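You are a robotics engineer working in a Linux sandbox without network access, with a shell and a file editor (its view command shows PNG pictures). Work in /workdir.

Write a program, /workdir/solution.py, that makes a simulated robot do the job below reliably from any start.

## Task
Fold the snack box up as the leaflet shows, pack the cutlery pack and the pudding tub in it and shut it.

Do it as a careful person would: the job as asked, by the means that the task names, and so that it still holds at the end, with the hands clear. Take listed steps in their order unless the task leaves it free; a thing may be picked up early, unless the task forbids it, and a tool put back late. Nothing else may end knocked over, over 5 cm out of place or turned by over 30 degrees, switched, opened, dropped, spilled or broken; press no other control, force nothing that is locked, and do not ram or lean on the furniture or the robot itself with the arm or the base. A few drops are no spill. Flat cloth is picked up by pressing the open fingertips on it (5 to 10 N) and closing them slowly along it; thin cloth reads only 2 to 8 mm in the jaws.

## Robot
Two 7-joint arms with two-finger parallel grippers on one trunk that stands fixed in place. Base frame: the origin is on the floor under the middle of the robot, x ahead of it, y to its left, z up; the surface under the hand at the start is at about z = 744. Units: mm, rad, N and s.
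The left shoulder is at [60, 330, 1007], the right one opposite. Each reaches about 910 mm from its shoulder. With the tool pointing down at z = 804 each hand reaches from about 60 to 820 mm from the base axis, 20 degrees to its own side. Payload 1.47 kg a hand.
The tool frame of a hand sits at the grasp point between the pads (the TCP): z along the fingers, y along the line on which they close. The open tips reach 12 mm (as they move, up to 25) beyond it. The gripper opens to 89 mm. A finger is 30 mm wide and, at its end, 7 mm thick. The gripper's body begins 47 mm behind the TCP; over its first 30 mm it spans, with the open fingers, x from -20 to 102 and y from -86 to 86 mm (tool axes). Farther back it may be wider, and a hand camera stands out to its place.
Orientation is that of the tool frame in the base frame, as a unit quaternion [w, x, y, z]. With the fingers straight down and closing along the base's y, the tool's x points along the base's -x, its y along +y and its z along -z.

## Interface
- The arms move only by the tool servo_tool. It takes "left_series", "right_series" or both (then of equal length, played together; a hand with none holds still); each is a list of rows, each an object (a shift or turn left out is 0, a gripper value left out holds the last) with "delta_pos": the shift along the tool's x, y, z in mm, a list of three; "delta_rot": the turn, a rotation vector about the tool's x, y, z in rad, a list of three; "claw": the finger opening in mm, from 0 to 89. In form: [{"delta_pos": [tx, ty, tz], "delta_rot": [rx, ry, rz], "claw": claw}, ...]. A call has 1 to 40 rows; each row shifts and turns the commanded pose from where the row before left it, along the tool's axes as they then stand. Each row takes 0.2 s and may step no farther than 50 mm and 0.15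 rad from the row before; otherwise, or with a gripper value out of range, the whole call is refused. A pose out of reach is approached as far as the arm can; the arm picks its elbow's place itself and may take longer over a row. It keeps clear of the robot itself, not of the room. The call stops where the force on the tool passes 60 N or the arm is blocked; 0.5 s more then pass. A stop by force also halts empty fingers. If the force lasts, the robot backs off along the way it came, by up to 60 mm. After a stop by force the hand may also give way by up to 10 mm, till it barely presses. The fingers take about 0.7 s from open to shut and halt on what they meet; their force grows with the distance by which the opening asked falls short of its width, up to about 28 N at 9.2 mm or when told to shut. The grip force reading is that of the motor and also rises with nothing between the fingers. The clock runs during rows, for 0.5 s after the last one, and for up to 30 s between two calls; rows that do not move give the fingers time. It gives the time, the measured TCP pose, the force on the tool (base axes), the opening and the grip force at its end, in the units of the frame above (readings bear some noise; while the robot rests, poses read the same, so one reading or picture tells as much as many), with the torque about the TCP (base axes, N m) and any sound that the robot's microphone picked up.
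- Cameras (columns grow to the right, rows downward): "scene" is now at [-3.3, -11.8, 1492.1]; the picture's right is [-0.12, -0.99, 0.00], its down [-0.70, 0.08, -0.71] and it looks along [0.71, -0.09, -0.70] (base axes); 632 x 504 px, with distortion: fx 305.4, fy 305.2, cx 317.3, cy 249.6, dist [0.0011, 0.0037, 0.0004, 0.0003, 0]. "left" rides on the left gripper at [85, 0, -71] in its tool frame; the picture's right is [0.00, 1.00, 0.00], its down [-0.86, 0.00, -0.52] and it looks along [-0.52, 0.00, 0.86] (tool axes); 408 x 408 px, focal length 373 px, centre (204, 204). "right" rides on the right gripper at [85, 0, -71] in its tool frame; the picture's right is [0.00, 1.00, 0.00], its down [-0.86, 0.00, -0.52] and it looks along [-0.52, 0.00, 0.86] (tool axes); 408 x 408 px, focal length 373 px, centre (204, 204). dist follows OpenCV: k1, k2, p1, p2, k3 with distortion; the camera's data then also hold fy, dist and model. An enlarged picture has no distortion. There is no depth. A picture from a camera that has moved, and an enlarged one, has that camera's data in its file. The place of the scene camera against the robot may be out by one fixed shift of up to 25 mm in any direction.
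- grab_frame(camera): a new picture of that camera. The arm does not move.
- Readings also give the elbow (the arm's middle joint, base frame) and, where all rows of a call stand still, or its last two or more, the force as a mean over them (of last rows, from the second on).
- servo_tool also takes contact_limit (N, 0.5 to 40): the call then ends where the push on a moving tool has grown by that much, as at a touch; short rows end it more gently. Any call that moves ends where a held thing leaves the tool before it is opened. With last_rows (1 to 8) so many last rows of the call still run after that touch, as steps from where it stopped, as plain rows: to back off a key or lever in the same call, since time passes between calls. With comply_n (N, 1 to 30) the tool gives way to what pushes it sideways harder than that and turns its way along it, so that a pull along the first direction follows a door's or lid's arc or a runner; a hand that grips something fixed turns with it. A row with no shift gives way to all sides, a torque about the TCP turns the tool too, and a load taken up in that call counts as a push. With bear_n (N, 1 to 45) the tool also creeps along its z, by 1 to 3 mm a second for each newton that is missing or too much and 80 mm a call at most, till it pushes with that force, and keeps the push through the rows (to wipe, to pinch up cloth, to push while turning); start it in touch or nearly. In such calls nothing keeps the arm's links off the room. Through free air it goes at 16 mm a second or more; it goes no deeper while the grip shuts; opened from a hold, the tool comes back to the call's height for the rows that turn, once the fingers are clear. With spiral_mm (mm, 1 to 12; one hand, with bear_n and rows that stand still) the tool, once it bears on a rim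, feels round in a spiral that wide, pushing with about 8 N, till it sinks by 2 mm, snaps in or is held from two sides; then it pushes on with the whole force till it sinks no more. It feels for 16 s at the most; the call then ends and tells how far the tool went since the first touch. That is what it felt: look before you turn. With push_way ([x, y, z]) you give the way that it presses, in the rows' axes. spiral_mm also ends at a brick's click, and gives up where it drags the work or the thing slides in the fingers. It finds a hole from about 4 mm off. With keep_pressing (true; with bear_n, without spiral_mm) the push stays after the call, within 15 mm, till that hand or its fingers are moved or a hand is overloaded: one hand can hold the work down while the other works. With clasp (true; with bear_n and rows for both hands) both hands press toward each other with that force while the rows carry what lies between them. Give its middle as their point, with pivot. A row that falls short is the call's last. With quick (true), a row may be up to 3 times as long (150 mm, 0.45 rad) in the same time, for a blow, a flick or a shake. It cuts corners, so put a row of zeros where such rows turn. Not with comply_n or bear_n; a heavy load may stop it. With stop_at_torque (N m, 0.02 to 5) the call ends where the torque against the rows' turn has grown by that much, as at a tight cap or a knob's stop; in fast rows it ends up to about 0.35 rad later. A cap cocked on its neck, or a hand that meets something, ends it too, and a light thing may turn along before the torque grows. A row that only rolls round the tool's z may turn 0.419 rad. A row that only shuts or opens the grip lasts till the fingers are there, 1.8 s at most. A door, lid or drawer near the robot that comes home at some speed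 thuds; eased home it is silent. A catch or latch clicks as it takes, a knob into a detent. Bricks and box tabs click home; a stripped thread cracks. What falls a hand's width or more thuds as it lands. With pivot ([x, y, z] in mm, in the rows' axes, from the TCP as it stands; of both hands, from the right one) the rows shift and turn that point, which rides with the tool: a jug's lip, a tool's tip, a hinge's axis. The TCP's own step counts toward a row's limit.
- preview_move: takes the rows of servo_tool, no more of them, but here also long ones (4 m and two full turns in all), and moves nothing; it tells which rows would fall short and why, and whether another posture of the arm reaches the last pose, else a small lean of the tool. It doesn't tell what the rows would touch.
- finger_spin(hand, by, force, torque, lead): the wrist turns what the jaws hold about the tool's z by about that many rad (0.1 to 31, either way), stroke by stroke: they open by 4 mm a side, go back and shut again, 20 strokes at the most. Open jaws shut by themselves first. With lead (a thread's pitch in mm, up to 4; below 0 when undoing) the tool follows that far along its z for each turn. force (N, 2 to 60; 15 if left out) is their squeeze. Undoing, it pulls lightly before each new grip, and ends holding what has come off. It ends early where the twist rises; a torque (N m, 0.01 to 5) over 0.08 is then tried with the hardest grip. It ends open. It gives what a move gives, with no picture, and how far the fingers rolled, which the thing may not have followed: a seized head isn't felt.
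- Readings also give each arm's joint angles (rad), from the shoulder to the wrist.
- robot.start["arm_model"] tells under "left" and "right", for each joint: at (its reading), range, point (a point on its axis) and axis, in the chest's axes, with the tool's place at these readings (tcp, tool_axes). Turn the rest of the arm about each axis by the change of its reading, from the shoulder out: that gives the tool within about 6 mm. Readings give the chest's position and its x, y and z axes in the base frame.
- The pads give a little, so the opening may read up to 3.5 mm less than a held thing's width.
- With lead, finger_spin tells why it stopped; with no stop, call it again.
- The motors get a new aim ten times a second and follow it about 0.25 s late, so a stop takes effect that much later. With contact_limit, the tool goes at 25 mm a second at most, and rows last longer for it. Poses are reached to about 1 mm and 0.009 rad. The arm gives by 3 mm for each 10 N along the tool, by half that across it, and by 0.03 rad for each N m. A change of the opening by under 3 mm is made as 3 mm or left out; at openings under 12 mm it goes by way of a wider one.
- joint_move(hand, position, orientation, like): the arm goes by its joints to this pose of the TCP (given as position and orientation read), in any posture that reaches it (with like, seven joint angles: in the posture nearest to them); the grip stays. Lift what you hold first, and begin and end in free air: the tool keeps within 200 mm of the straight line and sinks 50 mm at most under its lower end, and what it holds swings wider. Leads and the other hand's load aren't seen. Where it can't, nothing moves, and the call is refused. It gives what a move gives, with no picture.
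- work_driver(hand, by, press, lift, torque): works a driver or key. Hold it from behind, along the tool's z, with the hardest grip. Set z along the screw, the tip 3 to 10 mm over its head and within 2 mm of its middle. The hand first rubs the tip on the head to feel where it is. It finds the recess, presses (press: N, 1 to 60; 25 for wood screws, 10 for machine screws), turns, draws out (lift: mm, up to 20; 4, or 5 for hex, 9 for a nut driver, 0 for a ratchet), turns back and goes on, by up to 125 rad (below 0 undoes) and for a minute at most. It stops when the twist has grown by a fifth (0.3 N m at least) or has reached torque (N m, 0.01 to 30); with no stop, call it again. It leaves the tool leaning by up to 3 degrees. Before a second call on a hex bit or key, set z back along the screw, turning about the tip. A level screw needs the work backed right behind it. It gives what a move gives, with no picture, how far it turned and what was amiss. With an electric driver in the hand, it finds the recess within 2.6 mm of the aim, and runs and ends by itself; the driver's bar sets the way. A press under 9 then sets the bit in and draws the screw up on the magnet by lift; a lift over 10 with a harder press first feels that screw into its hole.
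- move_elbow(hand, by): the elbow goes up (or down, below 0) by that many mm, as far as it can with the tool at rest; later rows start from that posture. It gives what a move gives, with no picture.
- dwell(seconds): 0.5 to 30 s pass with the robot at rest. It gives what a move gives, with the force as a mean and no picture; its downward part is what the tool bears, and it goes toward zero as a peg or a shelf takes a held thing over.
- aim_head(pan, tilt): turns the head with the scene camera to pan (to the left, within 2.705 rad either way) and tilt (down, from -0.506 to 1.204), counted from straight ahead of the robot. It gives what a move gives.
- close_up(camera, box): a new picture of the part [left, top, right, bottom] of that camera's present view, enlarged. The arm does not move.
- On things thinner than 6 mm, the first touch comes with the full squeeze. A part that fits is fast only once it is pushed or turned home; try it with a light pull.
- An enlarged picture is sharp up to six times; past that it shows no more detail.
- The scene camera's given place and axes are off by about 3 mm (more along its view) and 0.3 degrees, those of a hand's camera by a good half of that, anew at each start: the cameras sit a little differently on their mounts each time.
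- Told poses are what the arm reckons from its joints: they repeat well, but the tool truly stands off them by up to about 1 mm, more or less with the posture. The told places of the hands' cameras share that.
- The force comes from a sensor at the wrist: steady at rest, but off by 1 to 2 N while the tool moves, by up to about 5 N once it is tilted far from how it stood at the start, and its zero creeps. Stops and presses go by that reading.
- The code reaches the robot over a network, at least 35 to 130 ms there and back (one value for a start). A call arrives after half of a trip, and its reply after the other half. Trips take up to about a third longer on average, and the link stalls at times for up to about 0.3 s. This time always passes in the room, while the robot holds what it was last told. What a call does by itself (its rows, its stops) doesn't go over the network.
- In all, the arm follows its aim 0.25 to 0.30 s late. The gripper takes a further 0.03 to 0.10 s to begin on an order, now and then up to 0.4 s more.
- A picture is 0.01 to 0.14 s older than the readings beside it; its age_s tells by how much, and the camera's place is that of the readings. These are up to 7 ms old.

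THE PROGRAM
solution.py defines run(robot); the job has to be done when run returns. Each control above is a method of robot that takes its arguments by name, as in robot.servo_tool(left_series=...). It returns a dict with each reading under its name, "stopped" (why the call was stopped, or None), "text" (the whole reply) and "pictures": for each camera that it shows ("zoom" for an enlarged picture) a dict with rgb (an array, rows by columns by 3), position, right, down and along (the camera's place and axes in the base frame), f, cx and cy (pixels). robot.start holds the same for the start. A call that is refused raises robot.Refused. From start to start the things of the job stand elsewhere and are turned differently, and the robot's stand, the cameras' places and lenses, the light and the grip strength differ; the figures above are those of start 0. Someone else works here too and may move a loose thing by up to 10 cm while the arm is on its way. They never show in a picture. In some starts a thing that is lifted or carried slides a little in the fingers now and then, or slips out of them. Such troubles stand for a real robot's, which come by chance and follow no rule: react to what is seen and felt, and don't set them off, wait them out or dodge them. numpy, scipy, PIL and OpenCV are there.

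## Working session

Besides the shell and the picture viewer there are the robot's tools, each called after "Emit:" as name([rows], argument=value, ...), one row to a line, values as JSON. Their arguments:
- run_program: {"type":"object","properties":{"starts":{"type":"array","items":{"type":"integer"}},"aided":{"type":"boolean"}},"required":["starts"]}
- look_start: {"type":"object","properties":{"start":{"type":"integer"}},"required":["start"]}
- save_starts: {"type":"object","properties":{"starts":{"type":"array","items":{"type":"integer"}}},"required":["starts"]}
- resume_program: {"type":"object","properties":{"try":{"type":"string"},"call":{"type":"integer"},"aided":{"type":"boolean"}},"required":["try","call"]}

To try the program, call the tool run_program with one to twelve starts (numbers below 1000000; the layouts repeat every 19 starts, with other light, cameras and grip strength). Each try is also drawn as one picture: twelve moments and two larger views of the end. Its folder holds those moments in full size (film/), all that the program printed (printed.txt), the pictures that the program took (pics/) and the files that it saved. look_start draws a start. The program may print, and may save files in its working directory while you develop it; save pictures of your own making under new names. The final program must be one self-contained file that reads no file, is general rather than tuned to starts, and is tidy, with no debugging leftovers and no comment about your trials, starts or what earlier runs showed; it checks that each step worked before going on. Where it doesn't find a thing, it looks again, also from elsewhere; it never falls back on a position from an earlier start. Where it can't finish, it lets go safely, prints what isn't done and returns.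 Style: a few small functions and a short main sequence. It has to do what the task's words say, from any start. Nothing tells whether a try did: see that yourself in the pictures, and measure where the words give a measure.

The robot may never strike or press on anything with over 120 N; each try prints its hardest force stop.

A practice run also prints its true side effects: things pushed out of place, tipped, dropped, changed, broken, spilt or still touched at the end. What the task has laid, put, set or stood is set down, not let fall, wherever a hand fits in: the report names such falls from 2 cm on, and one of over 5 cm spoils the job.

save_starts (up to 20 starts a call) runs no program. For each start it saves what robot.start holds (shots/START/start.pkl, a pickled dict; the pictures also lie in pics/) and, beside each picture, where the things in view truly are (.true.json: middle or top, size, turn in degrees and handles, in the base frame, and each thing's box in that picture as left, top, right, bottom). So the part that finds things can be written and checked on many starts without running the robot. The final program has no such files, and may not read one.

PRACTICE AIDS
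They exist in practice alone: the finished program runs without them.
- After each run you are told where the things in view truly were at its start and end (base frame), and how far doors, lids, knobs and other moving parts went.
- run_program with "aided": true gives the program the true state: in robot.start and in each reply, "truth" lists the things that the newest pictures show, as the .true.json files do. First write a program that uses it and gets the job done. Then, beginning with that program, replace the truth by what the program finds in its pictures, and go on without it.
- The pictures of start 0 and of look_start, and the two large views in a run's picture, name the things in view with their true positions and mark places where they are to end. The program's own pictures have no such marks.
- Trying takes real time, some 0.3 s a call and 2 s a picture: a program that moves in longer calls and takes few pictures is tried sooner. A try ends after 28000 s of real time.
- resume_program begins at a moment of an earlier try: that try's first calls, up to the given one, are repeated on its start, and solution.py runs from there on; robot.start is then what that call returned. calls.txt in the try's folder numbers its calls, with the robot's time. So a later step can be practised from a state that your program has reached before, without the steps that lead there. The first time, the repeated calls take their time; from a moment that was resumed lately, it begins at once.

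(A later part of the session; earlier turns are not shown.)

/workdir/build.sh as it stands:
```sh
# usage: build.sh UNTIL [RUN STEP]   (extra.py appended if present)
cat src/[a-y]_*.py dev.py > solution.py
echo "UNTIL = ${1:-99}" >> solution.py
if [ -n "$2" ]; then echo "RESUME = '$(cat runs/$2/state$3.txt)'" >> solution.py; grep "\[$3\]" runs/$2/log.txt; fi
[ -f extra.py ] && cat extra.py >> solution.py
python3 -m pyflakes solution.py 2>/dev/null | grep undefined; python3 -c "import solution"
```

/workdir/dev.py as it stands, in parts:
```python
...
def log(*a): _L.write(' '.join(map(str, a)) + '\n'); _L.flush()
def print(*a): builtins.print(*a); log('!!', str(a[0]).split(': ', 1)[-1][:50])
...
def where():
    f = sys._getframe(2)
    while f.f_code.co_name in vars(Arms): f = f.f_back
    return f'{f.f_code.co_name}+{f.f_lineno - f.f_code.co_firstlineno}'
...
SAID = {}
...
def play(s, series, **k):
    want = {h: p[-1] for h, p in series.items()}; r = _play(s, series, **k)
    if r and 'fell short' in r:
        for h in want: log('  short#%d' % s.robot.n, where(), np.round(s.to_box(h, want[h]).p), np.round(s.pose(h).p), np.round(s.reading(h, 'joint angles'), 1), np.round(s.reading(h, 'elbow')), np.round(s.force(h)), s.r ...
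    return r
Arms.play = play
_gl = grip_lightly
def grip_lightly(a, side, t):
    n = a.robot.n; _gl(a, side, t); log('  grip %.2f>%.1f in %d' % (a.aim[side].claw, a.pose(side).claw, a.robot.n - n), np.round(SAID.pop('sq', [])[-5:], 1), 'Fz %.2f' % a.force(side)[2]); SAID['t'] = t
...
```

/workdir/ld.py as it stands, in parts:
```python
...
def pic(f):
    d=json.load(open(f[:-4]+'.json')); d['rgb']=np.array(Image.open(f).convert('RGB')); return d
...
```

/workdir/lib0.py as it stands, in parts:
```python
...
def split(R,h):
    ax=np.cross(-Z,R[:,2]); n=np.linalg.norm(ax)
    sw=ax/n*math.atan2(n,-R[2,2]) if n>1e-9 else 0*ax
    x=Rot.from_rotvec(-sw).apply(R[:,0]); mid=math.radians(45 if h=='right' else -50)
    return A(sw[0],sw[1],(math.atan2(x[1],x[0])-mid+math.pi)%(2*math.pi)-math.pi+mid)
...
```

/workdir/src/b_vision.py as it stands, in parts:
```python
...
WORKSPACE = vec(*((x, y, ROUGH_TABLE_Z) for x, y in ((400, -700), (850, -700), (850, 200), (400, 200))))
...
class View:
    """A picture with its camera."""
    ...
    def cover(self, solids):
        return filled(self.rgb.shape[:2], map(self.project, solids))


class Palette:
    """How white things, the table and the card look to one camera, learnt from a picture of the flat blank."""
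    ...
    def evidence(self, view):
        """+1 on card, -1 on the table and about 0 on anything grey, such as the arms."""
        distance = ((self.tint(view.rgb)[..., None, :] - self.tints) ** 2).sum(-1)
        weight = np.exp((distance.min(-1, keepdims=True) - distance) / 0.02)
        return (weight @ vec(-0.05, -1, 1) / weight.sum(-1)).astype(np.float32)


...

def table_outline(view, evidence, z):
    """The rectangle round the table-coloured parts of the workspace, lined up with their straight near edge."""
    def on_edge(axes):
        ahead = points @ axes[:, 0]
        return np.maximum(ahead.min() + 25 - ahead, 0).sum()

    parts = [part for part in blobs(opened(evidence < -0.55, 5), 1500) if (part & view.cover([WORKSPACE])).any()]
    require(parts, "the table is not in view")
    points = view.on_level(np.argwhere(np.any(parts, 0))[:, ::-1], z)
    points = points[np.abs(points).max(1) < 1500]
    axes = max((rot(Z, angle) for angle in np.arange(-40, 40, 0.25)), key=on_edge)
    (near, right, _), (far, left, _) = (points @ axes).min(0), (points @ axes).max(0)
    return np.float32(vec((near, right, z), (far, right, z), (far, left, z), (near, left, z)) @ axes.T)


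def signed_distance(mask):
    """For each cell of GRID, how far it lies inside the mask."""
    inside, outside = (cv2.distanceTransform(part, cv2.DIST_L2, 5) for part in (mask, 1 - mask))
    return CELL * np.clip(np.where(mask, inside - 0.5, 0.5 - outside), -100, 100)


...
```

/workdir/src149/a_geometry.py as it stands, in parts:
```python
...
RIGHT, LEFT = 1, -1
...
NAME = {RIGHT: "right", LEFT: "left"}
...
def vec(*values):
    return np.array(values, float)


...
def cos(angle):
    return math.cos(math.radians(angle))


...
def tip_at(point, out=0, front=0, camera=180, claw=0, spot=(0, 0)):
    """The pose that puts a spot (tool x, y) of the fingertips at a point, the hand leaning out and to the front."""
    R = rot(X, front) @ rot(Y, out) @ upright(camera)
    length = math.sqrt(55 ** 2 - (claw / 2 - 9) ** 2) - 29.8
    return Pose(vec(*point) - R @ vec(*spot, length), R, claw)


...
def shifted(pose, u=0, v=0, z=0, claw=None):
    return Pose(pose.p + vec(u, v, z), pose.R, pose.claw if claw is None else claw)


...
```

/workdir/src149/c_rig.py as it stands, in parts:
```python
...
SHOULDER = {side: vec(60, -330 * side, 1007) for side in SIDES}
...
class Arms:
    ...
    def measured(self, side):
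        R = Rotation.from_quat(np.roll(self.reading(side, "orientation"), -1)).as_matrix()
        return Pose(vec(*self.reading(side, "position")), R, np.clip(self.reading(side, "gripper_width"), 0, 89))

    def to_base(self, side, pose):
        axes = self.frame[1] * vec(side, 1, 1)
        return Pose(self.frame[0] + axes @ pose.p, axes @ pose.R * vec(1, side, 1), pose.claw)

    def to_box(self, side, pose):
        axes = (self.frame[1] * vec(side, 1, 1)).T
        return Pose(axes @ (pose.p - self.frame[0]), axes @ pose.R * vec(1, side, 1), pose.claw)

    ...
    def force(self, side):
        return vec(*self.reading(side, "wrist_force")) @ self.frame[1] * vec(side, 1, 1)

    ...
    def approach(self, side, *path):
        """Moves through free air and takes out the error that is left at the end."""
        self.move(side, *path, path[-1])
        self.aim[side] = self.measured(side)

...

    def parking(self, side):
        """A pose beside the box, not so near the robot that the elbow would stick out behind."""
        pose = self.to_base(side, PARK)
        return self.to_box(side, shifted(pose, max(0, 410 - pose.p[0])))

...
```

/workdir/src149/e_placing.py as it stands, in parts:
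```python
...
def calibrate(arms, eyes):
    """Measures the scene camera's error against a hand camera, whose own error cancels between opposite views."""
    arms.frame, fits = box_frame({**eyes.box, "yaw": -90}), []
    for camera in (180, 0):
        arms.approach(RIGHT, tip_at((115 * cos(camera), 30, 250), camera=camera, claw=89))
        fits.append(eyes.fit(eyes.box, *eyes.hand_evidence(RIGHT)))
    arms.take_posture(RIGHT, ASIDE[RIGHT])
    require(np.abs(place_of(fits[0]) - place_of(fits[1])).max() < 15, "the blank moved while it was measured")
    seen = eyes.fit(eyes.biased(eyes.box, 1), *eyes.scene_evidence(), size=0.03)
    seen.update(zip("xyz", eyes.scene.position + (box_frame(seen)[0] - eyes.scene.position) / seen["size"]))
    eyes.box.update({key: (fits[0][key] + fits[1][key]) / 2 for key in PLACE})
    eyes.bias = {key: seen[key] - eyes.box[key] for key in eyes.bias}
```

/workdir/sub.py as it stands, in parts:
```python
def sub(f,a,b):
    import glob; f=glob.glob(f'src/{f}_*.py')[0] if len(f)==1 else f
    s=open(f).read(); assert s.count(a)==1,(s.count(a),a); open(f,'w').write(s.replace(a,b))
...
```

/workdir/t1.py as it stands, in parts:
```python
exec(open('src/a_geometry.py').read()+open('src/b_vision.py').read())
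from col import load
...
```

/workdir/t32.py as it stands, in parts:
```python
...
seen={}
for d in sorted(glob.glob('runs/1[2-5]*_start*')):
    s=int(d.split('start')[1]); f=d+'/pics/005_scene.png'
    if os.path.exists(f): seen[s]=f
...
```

```bash
cd /workdir && cut -c1-190 runs/151_start224/log.txt | head -40; for d in runs/1[34]*_start{15,34,53,72,91,110,205}; do [ -f $d/log.txt ] && echo $d $(grep "route to" $d/log.txt | cut -d']' -f1 | tr -s ' ' | tr '\n' ' '); done 2>/dev/null
```

```text
#0 t=0 [0] find the blank
#5 t=8 [1] find the table's height
#17 t=36 [2] -
#17 t=36 [3] raise the front wall
  box 568 -64 -82.2 err 0.4 0.5 0.3 z-0.1
  route to [ 544. -130.  -80.] 19 [70. 70.] 0
  box 566 -93 -80.1 err 0.4 0.6 -0.1 z-0.1
  box 553 -126 -79.0 err 1.0 0.5 0.2 z-0.1
  box 547 -131 -78.9 err -0.0 0.6 -0.0 z-0.1
  stop#63 fold_front_wall+16 stopped in row 4 (right hand): the held thing left the tool; the commanded pose is now the
  box 552 -129 -80.7 err -0.6 0.5 0.2 z-0.1 front=90/83
#68 t=133 [4] slide the blank within easy reach
  route to [574. -10. -95.] 34 [ 70. -70.] 0
  box 574 -9 -95.0 err -1.0 0.6 0.1 z-0.1
  short#86 calibrate+4 [-115.   30.  262.] [-91.  16. 263.] [ 0.5  1.   0.7  0.4 -0.5  1.8 -0.7] [ 280. -168. 1125.] [ 0. -0. -0.] t: 167.4
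  short#87 calibrate+4 [-115.   30.  262.] [-91.  16. 263.] [ 0.5  1.   0.7  0.4 -0.6  1.8 -0.7] [ 280. -165. 1122.] [ 0. -0.  0.] t: 168.2
  short#88 calibrate+4 [-115.   30.  262.] [-92.  16. 263.] [ 0.5  1.   0.6  0.4 -0.5  1.8 -0.8] [ 279. -161. 1118.] [-0.  0.  0.] t: 169.0
!! the right hand fell short.
  short#90 attempt+10 [-91.  17. 333.] [-93.  15. 266.] [ 0.5  1.   0.6  0.4 -0.5  1.8 -0.8] [ 278. -161. 1119.] [0. 0. 0.] t: 170.8
  short#91 attempt+10 [-91.  17. 333.] [-91.  15. 268.] [ 0.5  1.   0.6  0.4 -0.5  1.8 -0.7] [ 279. -165. 1124.] [ 0. -0.  0.] t: 171.6
  short#92 attempt+10 [-91.  17. 333.] [-91.  14. 270.] [ 0.5  1.   0.6  0.4 -0.5  1.8 -0.7] [ 278. -166. 1125.] [ 0.  0. -0.] t: 172.4
  box 574 -9 -94.9 err -1.0 0.6 0.0 z-0.1
  route to [574. -10. -95.] 2 [70. 70.] 0
  box 573 -9 -94.7 err -1.0 0.8 0.0 z-0.1
  short#119 calibrate+4 [-115.   30.  262.] [-91.  17. 259.] [ 0.5  1.   0.7  0.4 -0.5  1.8 -0.7] [ 281. -169. 1125.] [ 0. -0.  0.] t: 216.9
  short#120 calibrate+4 [-115.   30.  262.] [-91.  17. 259.] [ 0.5  1.   0.7  0.4 -0.6  1.8 -0.7] [ 280. -164. 1119.] [0. 0. 0.] t: 217.7
  short#121 calibrate+4 [-115.   30.  262.] [-93.  17. 258.] [ 0.5  1.   0.7  0.4 -0.5  1.8 -0.7] [ 280. -164. 1119.] [ 0. -0. -0.] t: 218.7
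!! the right hand fell short.
  short#123 attempt+10 [-92.  18. 328.] [-92.  15. 262.] [ 0.5  1.   0.7  0.4 -0.6  1.8 -0.8] [ 279. -164. 1122.] [-0.  0. -0.] t: 220.2
  short#124 attempt+10 [-92.  18. 328.] [-91.  15. 265.] [ 0.5  1.   0.6  0.4 -0.5  1.8 -0.8] [ 279. -168. 1127.] [ 0. -0. -0.] t: 221.0
  short#125 attempt+10 [-92.  18. 328.] [-90.  14. 267.] [ 0.5  1.   0.6  0.4 -0.5  1.8 -0.7] [ 279. -170. 1130.] [0. 0. 0.] t: 221.8
  route to [574. -10. -95.] 2 [-70. -70.] 0
  box 574 -9 -94.8 err -1.0 0.6 0.3 z-0.1
  short#152 calibrate+4 [-115.   30.  262.] [-88.  18. 262.] [ 0.5  1.   0.7  0.4 -0.6  1.8 -0.7] [ 280. -165. 1121.] [0. 0. 0.] t: 269.4
  short#153 calibrate+4 [-115.   30.  262.] [-89.  18. 262.] [ 0.5  1.   0.7  0.4 -0.6  1.8 -0.7] [ 280. -166. 1121.] [-0. -0. -0.] t: 270.1
  short#154 calibrate+4 [-115.   30.  262.] [-89.  17. 262.] [ 0.5  1.   0.7  0.4 -0.6  1.8 -0.7] [ 280. -163. 1118.] [-0. -0. -0.] t: 270.9
!! the right hand fell short.
  short#156 attempt+10 [-89.  18. 332.] [-89.  17. 265.] [ 0.5  1.   0.7  0.4 -0.6  1.8 -0.7] [ 280. -165. 1121.] [-0. -0. -0.] t: 272.5
  short#157 attempt+10 [-89.  18. 332.] [-89.  16. 267.] [ 0.5  1.   0.6  0.4 -0.5  1.8 -0.8] [ 280. -171. 1130.] [-0. -0.  0.] t: 273.3
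  short#158 attempt+10 [-89.  18. 332.] [-89.  15. 268.] [ 0.5  1.   0.5  0.4 -0.4  1.8 -0.8] [ 279. -170. 1130.] [0. 0. 0.] t: 274.2
runs/132_start110 route to [ 544. -145. -80. route to [ 544. -145. -80. route to [ 544. -145. -80. route to [574. -10. -95. route to [ 604. -130. -95.
```

```bash
cd /workdir && python3 - <<'E'
from sub import *
sub('c','''    def parking(self, side):
''','''    def within_reach(self, side, pose):
        """The pose, drawn toward the shoulder if a raised and upright hand would not get there."""
        pose = self.to_base(side, pose)
        way = (SHOULDER[side] - pose.p)[:2]
        return self.to_box(side, shifted(pose, *way * max(0, 1 - 645 / np.linalg.norm(way))))

    def parking(self, side):
''')
sub('e','''        arms.approach(RIGHT, tip_at((115 * cos(camera), 30, 250), camera=camera, claw=89))
''','''        arms.approach(RIGHT, arms.within_reach(RIGHT, tip_at((115 * cos(camera), 30, 250), camera=camera, claw=89)))
''')
sub('dev.py','''    if r and 'fell short' in r:
''','''    for h in want:
        d = np.linalg.norm(s.measured(h).p - want[h].p)
        if not r and d > 13 and SAID.get('near') != where(): SAID['near'] = where(); log('  near#%d' % s.robot.n, where(), NAME[h], round(d), 'F', round(np.linalg.norm(s.force(h))))
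    if r and 'fell short' in r:
''')
E
cat > t33.py <<'E'
from ld import *
import os,inspect
src=open('src/b_vision.py').read(); a=src.index('def table_outline'); body=src[a:src.index('def signed_distance')]
def variant(th):
    g=dict(globals()); exec(body.replace('-0.55',str(th)),g); return g['table_outline']
V={th:variant(th) for th in (-.55,-.62,-.68,-.74)}
seen={}
for d in sorted(glob.glob('runs/1[2-5]*_start*')):
    s=int(d.split('start')[1]); f=d+'/pics/005_scene.png'
    if os.path.exists(f): seen[s]=f
def edge(t):
    a,b=t[0],t[3]; return a[0]+(b[0]-a[0])*(-200-a[1])/(b[1]-a[1])
R={}
for s,f in sorted(seen.items()):
    view=View(pic(f)); p=Palette(view,view.cover([WORKSPACE])>0); ev=p.evidence(view); t=V[-.55](view,ev,744)
    for goal in (None,(-.18,.04),(-.15,.03)):
        v=View(pic(f))
        if goal: m=np.clip((-ev-.05)/.8,0,1)[...,None]; v.rgb=(v.rgb*np.exp(m*np.insert((vec(*goal)-p.tints[1])*1.05,1,0))).astype(np.float32)
        e2=Palette(v,v.cover([WORKSPACE])>0).evidence(v)
        for th,fn in V.items():
            try: t2=fn(v,e2,744); r=(edge(t2)-edge(t),np.abs(t2-t).max())
            except Exception: r=(999,999)
            R.setdefault((goal,th),[]).append(r)
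for k,r in R.items():
    r=np.array(r); print(k,'edge mean %.1f'%np.median(r[:,0]),np.sort(np.abs(r[:,0]))[-4:].round(),'corner',np.sort(r[:,1])[-4:].round())
E
python3 t33.py
```

```text
(None, -0.55) edge mean 0.0 [0. 0. 0. 0.] corner [0. 0. 0. 0.]
(None, -0.62) edge mean 0.0 [1. 1. 1. 2.] corner [ 5.  6.  6. 12.]
(None, -0.68) edge mean 0.0 [1. 1. 2. 2.] corner [ 8.  8.  9. 12.]
(None, -0.74) edge mean 0.2 [2. 2. 2. 2.] corner [10. 10. 11. 11.]
((-0.18, 0.04), -0.55) edge mean 1.8 [3. 4. 4. 5.] corner [ 21.  28. 156. 336.]
((-0.18, 0.04), -0.62) edge mean 2.3 [5. 5. 6. 6.] corner [15. 16. 16. 17.]
((-0.18, 0.04), -0.68) edge mean 2.9 [  6.   6.   6. 355.] corner [ 24.  25.  25. 785.]
((-0.18, 0.04), -0.74) edge mean 4.4 [365. 365. 367. 410.] corner [778. 783. 785. 788.]
((-0.15, 0.03), -0.55) edge mean 1.9 [4. 4. 5. 5.] corner [ 49.  54. 167. 243.]
((-0.15, 0.03), -0.62) edge mean 3.2 [ 11.  14.  14. 355.] corner [ 27.  38.  55. 785.]
((-0.15, 0.03), -0.68) edge mean 5.2 [371. 379. 399. 428.] corner [781. 785. 787. 797.]
((-0.15, 0.03), -0.74) edge mean 9.5 [383. 393. 411. 450.] corner [782. 787. 794. 894.]
```

```bash
cd /workdir && sh build.sh && grep -c "within_reach" solution.py && grep -c "near#" solution.py && tail -1 solution.py && awk 'length>120' src/*.py
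```

```text
2
1
UNTIL = 99
```

Emit:
run_program(starts=[223,224,229,230,231,232,233,234,235,236,237], aided=true)

```text
start 223: the program ran to its end; ended at 1118 s after 570 calls; force stops 0; side effects: none; picture: runs/152_start223/film.png
truly, at the start (base frame, mm): snack box middle [593.0, -206.0, 749.0], turned -66.0 degrees; cutlery pack middle [722.0, 286.0, 764.0], turned 115.0 degrees; snack box inside top [597.0, -204.0, 750.0], turned -66.0 degrees; pudding tub middle [603.0, 354.0, 774.0], turned 27.0 degrees; snack box left front ear middle [462.0, -128.0, 749.0], turned to -0.0 degrees (shut 90.0, open 0.0); snack box front wall middle [511.0, -242.0, 749.0], turned to 0.0 degrees (shut 90.0, open 0.0); snack box left outer wall middle [539.0, -85.0, 749.0], turned to -0.0 degrees (shut 90.0, open 0.0); snack box left wall top middle [525.0, -55.0, 749.0], turned to 0.0 degrees (shut 90.0, open 0.0); snack box right front ear middle [564.0, -355.0, 749.0], turned to -0.0 degrees (shut 90.0, open 0.0); snack box left inner wall middle [512.0, -25.0, 749.0], turned to 0.0 degrees (shut 90.0, open 0.0); white kitchen board middle [671.0, 299.0, 752.0], turned 27.0 degrees; snack box right outer wall middle [647.0, -326.0, 749.0], turned to -0.0 degrees (shut 90.0, open 0.0); snack box left back ear middle [622.0, -56.0, 749.0], turned to 0.0 degrees (shut 90.0, open 0.0); snack box back wall middle [675.0, -169.0, 749.0], turned to -0.0 degrees (shut 90.0, open 0.0); snack box right wall top middle [661.0, -356.0, 749.0], turned to -0.0 degrees (shut 90.0, open 0.0)
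truly, at the end (base frame, mm): snack box middle [556.0, -146.0, 749.0], turned -100.0 degrees; cutlery pack middle [594.0, -151.0, 758.0], turned 82.0 degrees; pudding tub middle [551.0, -145.0, 768.0], turned 16.0 degrees; snack box right wall top middle [539.0, -243.0, 811.0], turned to 89.0 degrees (shut 90.0, open 0.0); snack box left wall top middle [573.0, -48.0, 811.0], turned to 88.9 degrees (shut 90.0, open 0.0); snack box right outer wall middle [539.0, -245.0, 780.0], turned to 89.6 degrees (shut 90.0, open 0.0); snack box left outer wall middle [573.0, -46.0, 780.0], turned to 89.6 degrees (shut 90.0, open 0.0); snack box right inner wall middle [540.0, -240.0, 781.0], turned to 90.4 degrees (shut 90.0, open 0.0); snack box right lid wing middle [540.0, -235.0, 786.0], turned to 95.1 degrees (shut 90.0, open 0.0); snack box left inner wall middle [572.0, -51.0, 781.0], turned to 90.5 degrees (shut 90.0, open 0.0); snack box left lid wing middle [571.0, -56.0, 786.0], turned to 95.3 degrees (shut 90.0, open 0.0); white kitchen board middle [671.0, 299.0, 752.0], turned 27.0 degrees; snack box lid middle [556.0, -146.0, 809.0], turned to 91.0 degrees (shut 90.0, open 0.0); snack box front wall middle [498.0, -136.0, 780.0], turned to 89.4 degrees (shut 90.0, open 0.0); snack box tuck flap middle [500.0, -136.0, 779.0], turned to 88.6 degrees (shut 90.0, open 0.0); snack box back wall middle [613.0, -155.0, 780.0], turned to 91.0 degrees (shut 90.0, open 0.0)
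truly, parts that move: snack box left front ear turns from 90 (shut) to 0 (open) degrees: -0 at the start, -21.9 to 158.7 on the way, 89.5 at the end; snack box front wall turns from 90 (shut) to 0 (open) degrees: 0 at the start, 0 to 147.1 on the way, 89.4 at the end; snack box left outer wall turns from 90 (shut) to 0 (open) degrees: -0 at the start, -0.1 to 90.5 on the way, 89.6 at the end; snack box left wall top turns from 90 (shut) to 0 (open) degrees: 0 at the start, -0.4 to 103.4 on the way, 88.9 at the end; snack box right front ear turns from 90 (shut) to 0 (open) degrees: -0 at the start, -21.9 to 161.1 on the way, 90 at the end; snack box left inner wall turns from 90 (shut) to 0 (open) degrees: 0 at the start, -0.3 to 107 on the way, 90.5 at the end; snack box right outer wall turns from 90 (shut) to 0 (open) degrees: -0 at the start, -0 to 90.6 on the way, 89.6 at the end; snack box left back ear turns from 90 (shut) to 0 (open) degrees: 0 at the start, -11.5 to 157.2 on the way, 89.5 at the end

start 224: the program ran to its end; ended at 1121 s after 578 calls; force stops 0; side effects: none; picture: runs/152_start224/film.png
truly, at the start (base frame, mm): snack box middle [568.0, -64.0, 751.0], turned -82.0 degrees; cutlery pack middle [631.0, 383.0, 766.0], turned -27.0 degrees; snack box inside top [572.0, -63.0, 752.0], turned -82.0 degrees; pudding tub middle [767.0, 402.0, 776.0], turned -115.0 degrees; snack box front wall middle [479.0, -76.0, 751.0], turned to 0.0 degrees (shut 90.0, open 0.0); snack box right front ear middle [497.0, -199.0, 751.0], turned to -0.0 degrees (shut 90.0, open 0.0); snack box right outer wall middle [586.0, -194.0, 751.0], turned to 0.0 degrees (shut 90.0, open 0.0); snack box right wall top middle [590.0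, -227.0, 751.0], turned to 0.0 degrees (shut 90.0, open 0.0); snack box left front ear middle [464.0, 48.0, 751.0], turned to -0.0 degrees (shut 90.0, open 0.0); snack box right inner wall middle [595.0, -260.0, 751.0], turned to 0.0 degrees (shut 90.0, open 0.0); snack box back wall middle [656.0, -52.0, 751.0], turned to -0.0 degrees (shut 90.0, open 0.0); snack box left outer wall middle [550.0, 67.0, 751.0], turned to -0.0 degrees (shut 90.0, open 0.0); snack box right back ear middle [672.0, -175.0, 751.0], turned to 0.0 degrees (shut 90.0, open 0.0); snack box left wall top middle [545.0, 100.0, 751.0], turned to 0.0 degrees (shut 90.0, open 0.0); snack box left back ear middle [638.0, 71.0, 751.0], turned to 0.0 degrees (shut 90.0, open 0.0); snack box left inner wall middle [541.0, 133.0, 751.0], turned to 0.0 degrees (shut 90.0, open 0.0)
truly, at the end (base frame, mm): cutlery pack middle [632.0, -115.0, 760.0], turned -92.0 degrees; pudding tub middle [590.0, -114.0, 770.0], turned -127.0 degrees; snack box right wall top middle [589.0, -213.0, 813.0], turned to 88.4 degrees (shut 90.0, open 0.0); snack box left wall top middle [604.0, -16.0, 813.0], turned to 89.0 degrees (shut 90.0, open 0.0); snack box right outer wall middle [589.0, -215.0, 782.0], turned to 89.6 degrees (shut 90.0, open 0.0); snack box left outer wall middle [604.0, -14.0, 782.0], turned to 89.6 degrees (shut 90.0, open 0.0); snack box right inner wall middle [589.0, -210.0, 782.0], turned to 90.9 degrees (shut 90.0, open 0.0); snack box right lid wing middle [589.0, -205.0, 787.0], turned to 95.2 degrees (shut 90.0, open 0.0); snack box left inner wall middle [604.0, -19.0, 782.0], turned to 90.3 degrees (shut 90.0, open 0.0); snack box left lid wing middle [603.0, -24.0, 787.0], turned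 to 95.2 degrees (shut 90.0, open 0.0); white kitchen board middle [679.0, 404.0, 754.0], turned -115.0 degrees; snack box lid middle [597.0, -114.0, 811.0], turned to 90.9 degrees (shut 90.0, open 0.0); snack box front wall middle [538.0, -110.0, 781.0], turned to 89.3 degrees (shut 90.0, open 0.0); snack box tuck flap middle [540.0, -110.0, 781.0], turned to 88.7 degrees (shut 90.0, open 0.0); snack box back wall middle [654.0, -119.0, 782.0], turned to 91.0 degrees (shut 90.0, open 0.0)
truly, parts that move: snack box front wall turns from 90 (shut) to 0 (open) degrees: 0 at the start, 0 to 137 on the way, 89.3 at the end; snack box right front ear turns from 90 (shut) to 0 (open) degrees: -0 at the start, -0.2 to 156.5 on the way, 89.6 at the end; snack box right outer wall turns from 90 (shut) to 0 (open) degrees: 0 at the start, 0 to 90.5 on the way, 89.6 at the end; snack box right wall top turns from 90 (shut) to 0 (open) degrees: 0 at the start, 0 to 103.6 on the way, 88.4 at the end; snack box left front ear turns from 90 (shut) to 0 (open) degrees: -0 at the start, -0.2 to 159.1 on the way, 89.5 at the end; snack box right inner wall turns from 90 (shut) to 0 (open) degrees: 0 at the start, 0 to 94 on the way, 90.9 at the end; snack box back wall turns from 90 (shut) to 0 (open) degrees: -0 at the start, -0 to 94.2 on the way, 91 at the end; snack box left outer wall turns from 90 (shut) to 0 (open) degrees: -0 at the start, -0.2 to 90.5 on the way, 89.6 at the end

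start 229: the program ran to its end; ended at 1150 s after 587 calls; force stops 0; side effects: none; picture: runs/152_start229/film.png
truly, at the start (base frame, mm): snack box middle [440.0, -171.0, 742.0], turned -68.0 degrees; cutlery pack middle [669.0, 250.0, 757.0], turned -121.0 degrees; snack box inside top [443.0, -169.0, 743.0], turned -68.0 degrees; pudding tub middle [679.0, 113.0, 767.0], turned 151.0 degrees; snack box front wall middle [357.0, -204.0, 742.0], turned to 0.0 degrees (shut 90.0, open 0.0); snack box right front ear middle [404.0, -319.0, 742.0], turned to -0.0 degrees (shut 90.0, open 0.0); snack box right outer wall middle [488.0, -294.0, 742.0], turned to -0.0 degrees (shut 90.0, open 0.0); snack box back wall middle [523.0, -138.0, 742.0], turned to -0.0 degrees (shut 90.0, open 0.0); snack box right wall top middle [501.0, -324.0, 742.0], turned to -0.0 degrees (shut 90.0, open 0.0); snack box left front ear middle [312.0, -88.0, 742.0], turned to -0.0 degrees (shut 90.0, open 0.0); snack box left outer wall middle [391.0, -48.0, 742.0], turned to -0.0 degrees (shut 90.0, open 0.0); snack box right back ear middle [567.0, -254.0, 742.0], turned to 0.0 degrees (shut 90.0, open 0.0); snack box right inner wall middle [513.0, -355.0, 742.0], turned to 0.0 degrees (shut 90.0, open 0.0); snack box left wall top middle [379.0, -17.0, 742.0], turned to -0.0 degrees (shut 90.0, open 0.0); snack box left back ear middle [475.0, -23.0, 742.0], turned to 0.0 degrees (shut 90.0, open 0.0); snack box left inner wall middle [366.0, 13.0, 742.0], turned to -0.0 degrees (shut 90.0, open 0.0)
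truly, at the end (base frame, mm): snack box middle [512.0, -177.0, 742.0], turned -99.0 degrees; cutlery pack middle [549.0, -179.0, 751.0], turned 83.0 degrees; pudding tub middle [505.0, -173.0, 761.0], turned 160.0 degrees; snack box right wall top middle [496.0, -274.0, 804.0], turned to 88.7 degrees (shut 90.0, open 0.0); snack box left wall top middle [528.0, -79.0, 804.0], turned to 88.3 degrees (shut 90.0, open 0.0); snack box right outer wall middle [496.0, -276.0, 773.0], turned to 89.6 degrees (shut 90.0, open 0.0); snack box right inner wall middle [497.0, -271.0, 774.0], turned to 90.7 degrees (shut 90.0, open 0.0); snack box left outer wall middle [529.0, -77.0, 773.0], turned to 89.6 degrees (shut 90.0, open 0.0); snack box right lid wing middle [497.0, -266.0, 779.0], turned to 95.8 degrees (shut 90.0, open 0.0); snack box left inner wall middle [528.0, -82.0, 774.0], turned to 91.0 degrees (shut 90.0, open 0.0); snack box left lid wing middle [527.0, -87.0, 779.0], turned to 94.3 degrees (shut 90.0, open 0.0); white kitchen board middle [687.0, 200.0, 745.0], turned 151.0 degrees; snack box lid middle [512.0, -177.0, 802.0], turned to 91.0 degrees (shut 90.0, open 0.0); snack box front wall middle [454.0, -167.0, 773.0], turned to 89.4 degrees (shut 90.0, open 0.0); snack box tuck flap middle [456.0, -168.0, 772.0], turned to 88.6 degrees (shut 90.0, open 0.0); snack box back wall middle [569.0, -186.0, 773.0], turned to 91.0 degrees (shut 90.0, open 0.0)
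truly, parts that move: snack box front wall turns from 90 (shut) to 0 (open) degrees: 0 at the start, 0 to 148.4 on the way, 89.4 at the end; snack box right front ear turns from 90 (shut) to 0 (open) degrees: -0 at the start, -25.6 to 162.9 on the way, 90 at the end; snack box right outer wall turns from 90 (shut) to 0 (open) degrees: -0 at the start, -0 to 90.7 on the way, 89.6 at the end; snack box back wall turns from 90 (shut) to 0 (open) degrees: -0 at the start, -0 to 92.3 on the way, 91 at the end; snack box right wall top turns from 90 (shut) to 0 (open) degrees: -0 at the start, -0 to 103.4 on the way, 88.7 at the end; snack box left front ear turns from 90 (shut) to 0 (open) degrees: -0 at the start, -25.6 to 158.3 on the way, 89.5 at the end; snack box left outer wall turns from 90 (shut) to 0 (open) degrees: -0 at the start, -0 to 90.5 on the way, 89.6 at the end; snack box right back ear turns from 90 (shut) to 0 (open) degrees: 0 at the start, -1.3 to 155.8 on the way, 89.9 at the end

start 230: the program ran to its end; ended at 1177 s after 580 calls; force stops 0; side effects: none; picture: runs/152_start230/film.png
truly, at the start (base frame, mm): snack box middle [510.0, -139.0, 749.0], turned -66.0 degrees; cutlery pack middle [619.0, 188.0, 764.0], turned -29.0 degrees; snack box inside top [513.0, -138.0, 750.0], turned -66.0 degrees; pudding tub middle [755.0, 202.0, 774.0], turned -117.0 degrees; snack box front wall middle [428.0, -175.0, 749.0], turned to 0.0 degrees (shut 90.0, open 0.0); snack box right front ear middle [480.0, -289.0, 749.0], turned to -0.0 degrees (shut 90.0, open 0.0); snack box left inner wall middle [429.0, 42.0, 749.0], turned to 0.0 degrees (shut 90.0, open 0.0); snack box left front ear middle [379.0, -61.0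, 749.0], turned to -0.0 degrees (shut 90.0, open 0.0); snack box right outer wall middle [563.0, -260.0, 749.0], turned to -0.0 degrees (shut 90.0, open 0.0); snack box left wall top middle [442.0, 12.0, 749.0], turned to 0.0 degrees (shut 90.0, open 0.0); snack box right wall top middle [577.0, -290.0, 749.0], turned to 0.0 degrees (shut 90.0, open 0.0); snack box left outer wall middle [456.0, -19.0, 749.0], turned to -0.0 degrees (shut 90.0, open 0.0); snack box left back ear middle [539.0, 10.0, 749.0], turned to 0.0 degrees (shut 90.0, open 0.0); snack box right inner wall middle [590.0, -320.0, 749.0], turned to 0.0 degrees (shut 90.0, open 0.0); snack box back wall middle [591.0, -103.0, 749.0], turned to -0.0 degrees (shut 90.0, open 0.0); snack box right back ear middle [640.0, -217.0, 749.0], turned to 0.0 degrees (shut 90.0, open 0.0)
truly, at the end (base frame, mm): snack box middle [511.0, -178.0, 749.0], turned -99.0 degrees; cutlery pack middle [546.0, -182.0, 758.0], turned -97.0 degrees; pudding tub middle [505.0, -176.0, 768.0], turned -115.0 degrees; snack box right wall top middle [496.0, -275.0, 811.0], turned to 88.4 degrees (shut 90.0, open 0.0); snack box left wall top middle [527.0, -80.0, 811.0], turned to 88.5 degrees (shut 90.0, open 0.0); snack box right outer wall middle [496.0, -278.0, 780.0], turned to 89.6 degrees (shut 90.0, open 0.0); snack box left outer wall middle [527.0, -78.0, 780.0], turned to 89.6 degrees (shut 90.0, open 0.0); white kitchen board middle [668.0, 207.0, 752.0], turned -117.0 degrees; snack box right inner wall middle [497.0, -272.0, 780.0], turned to 90.9 degrees (shut 90.0, open 0.0); snack box right lid wing middle [497.0, -267.0, 785.0], turned to 95.8 degrees (shut 90.0, open 0.0); snack box left inner wall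 middle [526.0, -83.0, 780.0], turned to 90.8 degrees (shut 90.0, open 0.0); snack box left lid wing middle [525.0, -88.0, 785.0], turned to 94.9 degrees (shut 90.0, open 0.0); snack box lid middle [512.0, -178.0, 809.0], turned to 91.0 degrees (shut 90.0, open 0.0); snack box front wall middle [453.0, -169.0, 779.0], turned to 89.4 degrees (shut 90.0, open 0.0); snack box tuck flap middle [455.0, -169.0, 779.0], turned to 88.5 degrees (shut 90.0, open 0.0); snack box back wall middle [569.0, -187.0, 780.0], turned to 91.0 degrees (shut 90.0, open 0.0)
truly, parts that move: snack box front wall turns from 90 (shut) to 0 (open) degrees: 0 at the start, 0 to 140.1 on the way, 89.4 at the end; snack box right front ear turns from 90 (shut) to 0 (open) degrees: -0 at the start, -4.8 to 159.5 on the way, 90 at the end; snack box left inner wall turns from 90 (shut) to 0 (open) degrees: 0 at the start, -0.1 to 106.7 on the way, 90.8 at the end; snack box left front ear turns from 90 (shut) to 0 (open) degrees: -0 at the start, -4.8 to 163 on the way, 90 at the end; snack box right outer wall turns from 90 (shut) to 0 (open) degrees: -0 at the start, -0 to 90.6 on the way, 89.6 at the end; snack box left wall top turns from 90 (shut) to 0 (open) degrees: 0 at the start, -0.3 to 103.3 on the way, 88.5 at the end; snack box right wall top turns from 90 (shut) to 0 (open) degrees: 0 at the start, 0 to 103.2 on the way, 88.4 at the end; snack box left outer wall turns from 90 (shut) to 0 (open) degrees: -0 at the start, -0.3 to 90.5 on the way, 89.6 at the end

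start 231: the program ran to its end; ended at 1160 s after 611 calls; force stops 0; side effects: none; picture: runs/152_start231/film.png
truly, at the start (base frame, mm): snack box middle [547.0, -224.0, 734.0], turned -104.0 degrees; cutlery pack middle [583.0, 107.0, 750.0], turned -34.0 degrees; snack box inside top [551.0, -225.0, 735.0], turned -104.0 degrees; pudding tub middle [720.0, 110.0, 759.0], turned -122.0 degrees; snack box left front ear middle [492.0, -82.0, 734.0], turned to -0.0 degrees (shut 90.0, open 0.0); white kitchen board middle [634.0, 123.0, 737.0], turned -122.0 degrees; snack box left inner wall middle [595.0, -32.0, 734.0], turned to 0.0 degrees (shut 90.0, open 0.0); snack box left wall top middle [587.0, -64.0, 734.0], turned to 0.0 degrees (shut 90.0, open 0.0); snack box front wall middle [461.0, -203.0, 734.0], turned to 0.0 degrees (shut 90.0, open 0.0); snack box right front ear middle [432.0, -324.0, 734.0], turned to -0.0 degrees (shut 90.0, open 0.0); snack box left outer wall middle [579.0, -96.0, 734.0], turned to -0.0 degrees (shut 90.0, open 0.0); snack box right outer wall middle [516.0, -352.0, 734.0], turned to -0.0 degrees (shut 90.0, open 0.0); snack box right wall top middle [508.0, -385.0, 734.0], turned to -0.0 degrees (shut 90.0, open 0.0); snack box right inner wall middle [500.0, -416.0, 734.0], turned to 0.0 degrees (shut 90.0, open 0.0); snack box left back ear middle [662.0, -124.0, 734.0], turned to 0.0 degrees (shut 90.0, open 0.0); snack box back wall middle [634.0, -245.0, 734.0], turned to -0.0 degrees (shut 90.0, open 0.0)
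truly, at the end (base frame, mm): snack box middle [507.0, -206.0, 734.0], turned -98.0 degrees; cutlery pack middle [542.0, -211.0, 744.0], turned -96.0 degrees; pudding tub middle [501.0, -204.0, 753.0], turned -111.0 degrees; white kitchen board middle [634.0, 123.0, 737.0], turned -122.0 degrees; snack box left wall top middle [521.0, -108.0, 797.0], turned to 88.5 degrees (shut 90.0, open 0.0); snack box right wall top middle [493.0, -303.0, 797.0], turned to 88.7 degrees (shut 90.0, open 0.0); snack box left outer wall middle [521.0, -106.0, 766.0], turned to 89.6 degrees (shut 90.0, open 0.0); snack box right outer wall middle [493.0, -306.0, 766.0], turned to 89.6 degrees (shut 90.0, open 0.0); snack box left inner wall middle [521.0, -111.0, 766.0], turned to 90.8 degrees (shut 90.0, open 0.0); snack box left lid wing middle [519.0, -116.0, 771.0], turned to 95.3 degrees (shut 90.0, open 0.0); snack box right inner wall middle [493.0, -301.0, 766.0], turned to 90.6 degrees (shut 90.0, open 0.0); snack box right lid wing middle [494.0, -295.0, 771.0], turned to 94.8 degrees (shut 90.0, open 0.0); snack box lid middle [507.0, -206.0, 794.0], turned to 91.0 degrees (shut 90.0, open 0.0); snack box front wall middle [449.0, -197.0, 765.0], turned to 89.4 degrees (shut 90.0, open 0.0); snack box tuck flap middle [451.0, -198.0, 764.0], turned to 88.6 degrees (shut 90.0, open 0.0); snack box back wall middle [564.0, -214.0, 766.0], turned to 91.0 degrees (shut 90.0, open 0.0)
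truly, parts that move: snack box left front ear turns from 90 (shut) to 0 (open) degrees: -0 at the start, -8.8 to 156.9 on the way, 89.5 at the end; snack box left inner wall turns from 90 (shut) to 0 (open) degrees: 0 at the start, -0.2 to 107 on the way, 90.8 at the end; snack box left wall top turns from 90 (shut) to 0 (open) degrees: 0 at the start, -0.7 to 103.5 on the way, 88.5 at the end; snack box front wall turns from 90 (shut) to 0 (open) degrees: 0 at the start, 0 to 142.2 on the way, 89.4 at the end; snack box right front ear turns from 90 (shut) to 0 (open) degrees: -0 at the start, -8.8 to 157.1 on the way, 89.5 at the end; snack box left outer wall turns from 90 (shut) to 0 (open) degrees: -0 at the start, -0.3 to 90.5 on the way, 89.6 at the end; snack box right outer wall turns from 90 (shut) to 0 (open) degrees: -0 at the start, -0 to 90.5 on the way, 89.6 at the end; snack box right wall top turns from 90 (shut) to 0 (open) degrees: -0 at the start, -0 to 103.4 on the way, 88.7 at the end

start 232: the program ran to its end; ended at 1148 s after 603 calls; force stops 0; side effects: none; picture: runs/152_start232/film.png
truly, at the start (base frame, mm): snack box middle [521.0, -176.0, 735.0], turned -95.0 degrees; cutlery pack middle [557.0, 112.0, 750.0], turned -25.0 degrees; snack box inside top [525.0, -177.0, 736.0], turned -95.0 degrees; pudding tub middle [692.0, 136.0, 760.0], turned -113.0 degrees; snack box front wall middle [432.0, -168.0, 735.0], turned to 0.0 degrees (shut 90.0, open 0.0); snack box right front ear middle [421.0, -292.0, 735.0], turned to -0.0 degrees (shut 90.0, open 0.0); snack box right outer wall middle [508.0, -308.0, 735.0], turned to -0.0 degrees (shut 90.0, open 0.0); snack box right wall top middle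 [505.0, -341.0, 735.0], turned to 0.0 degrees (shut 90.0, open 0.0); snack box left front ear middle [445.0, -44.0, 735.0], turned to -0.0 degrees (shut 90.0, open 0.0); snack box right inner wall middle [502.0, -373.0, 735.0], turned to 0.0 degrees (shut 90.0, open 0.0); snack box back wall middle [610.0, -185.0, 735.0], turned to -0.0 degrees (shut 90.0, open 0.0); snack box left outer wall middle [533.0, -45.0, 735.0], turned to -0.0 degrees (shut 90.0, open 0.0); snack box left inner wall middle [539.0, 21.0, 735.0], turned to 0.0 degrees (shut 90.0, open 0.0); snack box right back ear middle [596.0, -308.0, 735.0], turned to 0.0 degrees (shut 90.0, open 0.0); snack box left wall top middle [536.0, -12.0, 735.0], turned to 0.0 degrees (shut 90.0, open 0.0); white kitchen board middle [605.0, 135.0, 738.0], turned -113.0 degrees
truly, at the end (base frame, mm): snack box middle [498.0, -201.0, 735.0], turned -98.0 degrees; cutlery pack middle [534.0, -208.0, 744.0], turned -96.0 degrees; pudding tub middle [491.0, -201.0, 754.0], turned -103.0 degrees; white kitchen board middle [605.0, 135.0, 738.0], turned -113.0 degrees; snack box left wall top middle [512.0, -104.0, 797.0], turned to 88.4 degrees (shut 90.0, open 0.0); snack box right wall top middle [484.0, -299.0, 797.0], turned to 88.5 degrees (shut 90.0, open 0.0); snack box left outer wall middle [513.0, -101.0, 766.0], turned to 89.6 degrees (shut 90.0, open 0.0); snack box right outer wall middle [483.0, -301.0, 766.0], turned to 89.6 degrees (shut 90.0, open 0.0); snack box left inner wall middle [512.0, -106.0, 767.0], turned to 90.9 degrees (shut 90.0, open 0.0); snack box left lid wing middle [510.0, -112.0, 772.0], turned to 95.8 degrees (shut 90.0, open 0.0); snack box right inner wall middle [484.0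, -296.0, 767.0], turned to 90.8 degrees (shut 90.0, open 0.0); snack box right lid wing middle [484.0, -291.0, 772.0], turned to 94.4 degrees (shut 90.0, open 0.0); snack box lid middle [498.0, -201.0, 795.0], turned to 91.0 degrees (shut 90.0, open 0.0); snack box front wall middle [440.0, -193.0, 766.0], turned to 89.4 degrees (shut 90.0, open 0.0); snack box tuck flap middle [442.0, -193.0, 765.0], turned to 88.6 degrees (shut 90.0, open 0.0); snack box back wall middle [555.0, -210.0, 766.0], turned to 91.0 degrees (shut 90.0, open 0.0)
truly, parts that move: snack box front wall turns from 90 (shut) to 0 (open) degrees: 0 at the start, 0 to 146.8 on the way, 89.4 at the end; snack box right front ear turns from 90 (shut) to 0 (open) degrees: -0 at the start, -21 to 157.8 on the way, 89.8 at the end; snack box right outer wall turns from 90 (shut) to 0 (open) degrees: -0 at the start, -0 to 90.6 on the way, 89.6 at the end; snack box right wall top turns from 90 (shut) to 0 (open) degrees: 0 at the start, 0 to 102.4 on the way, 88.5 at the end; snack box left front ear turns from 90 (shut) to 0 (open) degrees: -0 at the start, -21 to 160.9 on the way, 89.5 at the end; snack box right inner wall turns from 90 (shut) to 0 (open) degrees: 0 at the start, 0 to 106.2 on the way, 90.8 at the end; snack box back wall turns from 90 (shut) to 0 (open) degrees: -0 at the start, -0 to 91.7 on the way, 91 at the end; snack box left outer wall turns from 90 (shut) to 0 (open) degrees: -0 at the start, -0.7 to 90.6 on the way, 89.6 at the end

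start 233: the program ran to its end; ended at 390 s after 234 calls; force stops 0; side effects: none; picture: runs/152_start233/film.png
truly, at the start (base frame, mm): snack box middle [550.0, -377.0, 751.0], turned -106.0 degrees; cutlery pack middle [693.0, 66.0, 766.0], turned -81.0 degrees; snack box inside top [554.0, -379.0, 752.0], turned -106.0 degrees; pudding tub middle [788.0, -32.0, 776.0], turned -169.0 degrees; snack box right front ear middle [432.0, -473.0, 751.0], turned to -0.0 degrees (shut 90.0, open 0.0); snack box front wall middle [464.0, -353.0, 751.0], turned to 0.0 degrees (shut 90.0, open 0.0); snack box right outer wall middle [514.0, -504.0, 751.0], turned to -0.0 degrees (shut 90.0, open 0.0); snack box right wall top middle [505.0, -537.0, 751.0], turned to -0.0 degrees (shut 90.0, open 0.0); snack box right inner wall middle [496.0, -568.0, 751.0], turned to 0.0 degrees (shut 90.0, open 0.0); snack box right back ear middle [601.0, -521.0, 751.0], turned to 0.0 degrees (shut 90.0, open 0.0); snack box back wall middle [636.0, -402.0, 751.0], turned to -0.0 degrees (shut 90.0, open 0.0); snack box left front ear middle [500.0, -234.0, 751.0], turned to -0.0 degrees (shut 90.0, open 0.0); snack box left outer wall middle [586.0, -251.0, 751.0], turned to -0.0 degrees (shut 90.0, open 0.0); snack box left inner wall middle [604.0, -187.0, 751.0], turned to 0.0 degrees (shut 90.0, open 0.0); snack box right lid wing middle [691.0, -538.0, 751.0], turned to 0.0 degrees (shut 90.0, open 0.0); snack box left wall top middle [595.0, -218.0, 751.0], turned to 0.0 degrees (shut 90.0, open 0.0)
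truly, at the end (base frame, mm): snack box middle [554.0, -210.0, 769.0], turned -72.0 degrees; cutlery pack middle [693.0, 66.0, 766.0], turned -81.0 degrees; snack box inside top [558.0, -208.0, 769.0], turned -72.0 degrees; pudding tub middle [788.0, -32.0, 776.0], turned -169.0 degrees; snack box left inner wall middle [493.0, -21.0, 769.0], turned to 0.0 degrees (shut 90.0, open 0.0); snack box right inner wall middle [615.0, -398.0, 769.0], turned to -0.0 degrees (shut 90.0, open 0.0); snack box left front ear middle [462.0, -109.0, 816.0], turned to -1.1 degrees (shut 90.0, open 0.0); snack box left wall top middle [503.0, -52.0, 769.0], turned to -0.0 degrees (shut 90.0, open 0.0); snack box right front ear middle [538.0, -345.0, 816.0], turned to -1.1 degrees (shut 90.0, open 0.0); snack box right wall top middle [605.0, -367.0, 769.0], turned to -0.0 degrees (shut 90.0, open 0.0); snack box left outer wall middle [513.0, -84.0, 769.0], turned to 0.2 degrees (shut 90.0, open 0.0); snack box right outer wall middle [594.0, -335.0, 769.0], turned to 0.4 degrees (shut 90.0, open 0.0); snack box left back ear middle [596.0, -65.0, 758.0], turned to -0.0 degrees (shut 90.0, open 0.0); snack box left lid wing middle [683.0, -46.0, 778.0], turned to 1.2 degrees (shut 90.0, open 0.0); snack box right back ear middle [672.0, -302.0, 758.0], turned to 0.8 degrees (shut 90.0, open 0.0); snack box front wall middle [500.0, -227.0, 817.0], turned to 71.1 degrees (shut 90.0, open 0.0)
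truly, parts that move: snack box right front ear turns from 90 (shut) to 0 (open) degrees: -0 at the start, -2.5 to -0 on the way, -1.1 at the end; snack box front wall turns from 90 (shut) to 0 (open) degrees: 0 at the start, 0 to 138.6 on the way, 71.1 at the end; snack box right outer wall turns from 90 (shut) to 0 (open) degrees: -0 at the start, -0 to 0.8 on the way, 0.4 at the end; snack box right wall top turns from 90 (shut) to 0 (open) degrees: -0 at the start, -0 to -0 on the way, -0 at the end; snack box right inner wall turns from 90 (shut) to 0 (open) degrees: 0 at the start, 0 to 0 on the way, -0 at the end; snack box right back ear turns from 90 (shut) to 0 (open) degrees: 0 at the start, 0 to 0.8 on the way, 0.8 at the end; snack box back wall turns from 90 (shut) to 0 (open) degrees: -0 at the start, -0 to 78.9 on the way, 31.1 at the end; snack box left front ear turns from 90 (shut) to 0 (open) degrees: -0 at the start, -2.5 to -0 on the way, -1.1 at the end
Trying to raise the back wall: the right hand fell short.
Trying to raise the back wall: the right hand fell short.
Trying to raise the back wall: the right hand fell short.
Trying to raise the back wall: the right hand fell short.
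Trying to raise the back wall: the right hand fell short.

start 234: the program ran to its end; ended at 1239 s after 703 calls; force stops 0; side effects: none; picture: runs/152_start234/film.png
truly, at the start (base frame, mm): snack box middle [428.0, -80.0, 743.0], turned -77.0 degrees; cutlery pack middle [473.0, 196.0, 760.0], turned 89.0 degrees; snack box inside top [432.0, -79.0, 744.0], turned -77.0 degrees; pudding tub middle [396.0, 310.0, 768.0], turned 1.0 degrees; white kitchen board middle [432.0, 230.0, 747.0], turned 1.0 degrees; snack box left inner wall middle [385.0, 113.0, 743.0], turned to -0.0 degrees (shut 90.0, open 0.0); snack box left wall top middle [392.0, 81.0, 743.0], turned to -0.0 degrees (shut 90.0, open 0.0); snack box right outer wall middle [457.0, -209.0, 743.0], turned to 0.0 degrees (shut 90.0, open 0.0); snack box left outer wall middle [399.0, 48.0, 743.0], turned to 0.0 degrees (shut 90.0, open 0.0); snack box right wall top middle [465.0, -242.0, 743.0], turned to -0.0 degrees (shut 90.0, open 0.0); snack box left back ear middle [487.0, 60.0, 743.0], turned to 0.0 degrees (shut 90.0, open 0.0); snack box right front ear middle [370.0, -221.0, 743.0], turned to -0.0 degrees (shut 90.0, open 0.0); snack box right back ear middle [541.0, -182.0, 743.0], turned to 0.0 degrees (shut 90.0, open 0.0); snack box front wall middle [341.0, -100.0, 743.0], turned to -0.0 degrees (shut 90.0, open 0.0); snack box back wall middle [516.0, -61.0, 743.0], turned to 0.0 degrees (shut 90.0, open 0.0); snack box right inner wall middle [472.0, -274.0, 743.0], turned to -0.0 degrees (shut 90.0, open 0.0)
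truly, at the end (base frame, mm): snack box middle [527.0, -174.0, 743.0], turned -99.0 degrees; cutlery pack middle [563.0, -180.0, 752.0], turned 83.0 degrees; pudding tub middle [519.0, -174.0, 762.0], turned -133.0 degrees; snack box left wall top middle [543.0, -77.0, 805.0], turned to 89.0 degrees (shut 90.0, open 0.0); snack box right wall top middle [511.0, -272.0, 805.0], turned to 89.1 degrees (shut 90.0, open 0.0); white kitchen board middle [414.0, 224.0, 746.0], turned -6.0 degrees; snack box left outer wall middle [543.0, -75.0, 774.0], turned to 89.6 degrees (shut 90.0, open 0.0); snack box right outer wall middle [511.0, -274.0, 774.0], turned to 89.6 degrees (shut 90.0, open 0.0); snack box left inner wall middle [542.0, -80.0, 774.0], turned to 90.4 degrees (shut 90.0, open 0.0); snack box right lid wing middle [512.0, -264.0, 779.0], turned to 93.3 degrees (shut 90.0, open 0.0); snack box right inner wall middle [512.0, -269.0, 774.0], turned to 90.2 degrees (shut 90.0, open 0.0); snack box left lid wing middle [541.0, -85.0, 779.0], turned to 94.9 degrees (shut 90.0, open 0.0); snack box lid middle [527.0, -174.0, 803.0], turned to 91.0 degrees (shut 90.0, open 0.0); leaflet middle [837.0, 23.0, 874.0], turned -78.0 degrees; snack box front wall middle [469.0, -165.0, 773.0], turned to 89.3 degrees (shut 90.0, open 0.0); snack box tuck flap middle [471.0, -165.0, 773.0], turned to 88.6 degrees (shut 90.0, open 0.0)
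truly, parts that move: snack box left inner wall turns from 90 (shut) to 0 (open) degrees: -0 at the start, -0.1 to 105.8 on the way, 90.4 at the end; snack box left wall top turns from 90 (shut) to 0 (open) degrees: -0 at the start, -0.3 to 103.8 on the way, 89 at the end; snack box right outer wall turns from 90 (shut) to 0 (open) degrees: 0 at the start, 0 to 90.5 on the way, 89.6 at the end; snack box left outer wall turns from 90 (shut) to 0 (open) degrees: 0 at the start, 0 to 90.6 on the way, 89.6 at the end; snack box right wall top turns from 90 (shut) to 0 (open) degrees: -0 at the start, -0 to 103.2 on the way, 89.1 at the end; snack box left back ear turns from 90 (shut) to 0 (open) degrees: 0 at the start, -11.4 to 159.4 on the way, 89.6 at the end; snack box right front ear turns from 90 (shut) to 0 (open) degrees: -0 at the start, -25.7 to 155.4 on the way, 89.8 at the end; snack box right back ear turns from 90 (shut) to 0 (open) degrees: 0 at the start, -1.3 to 156.9 on the way, 89.9 at the end

start 235: the program ran to its end; ended at 1379 s after 866 calls; force stops 0; side effects: none; picture: runs/152_start235/film.png
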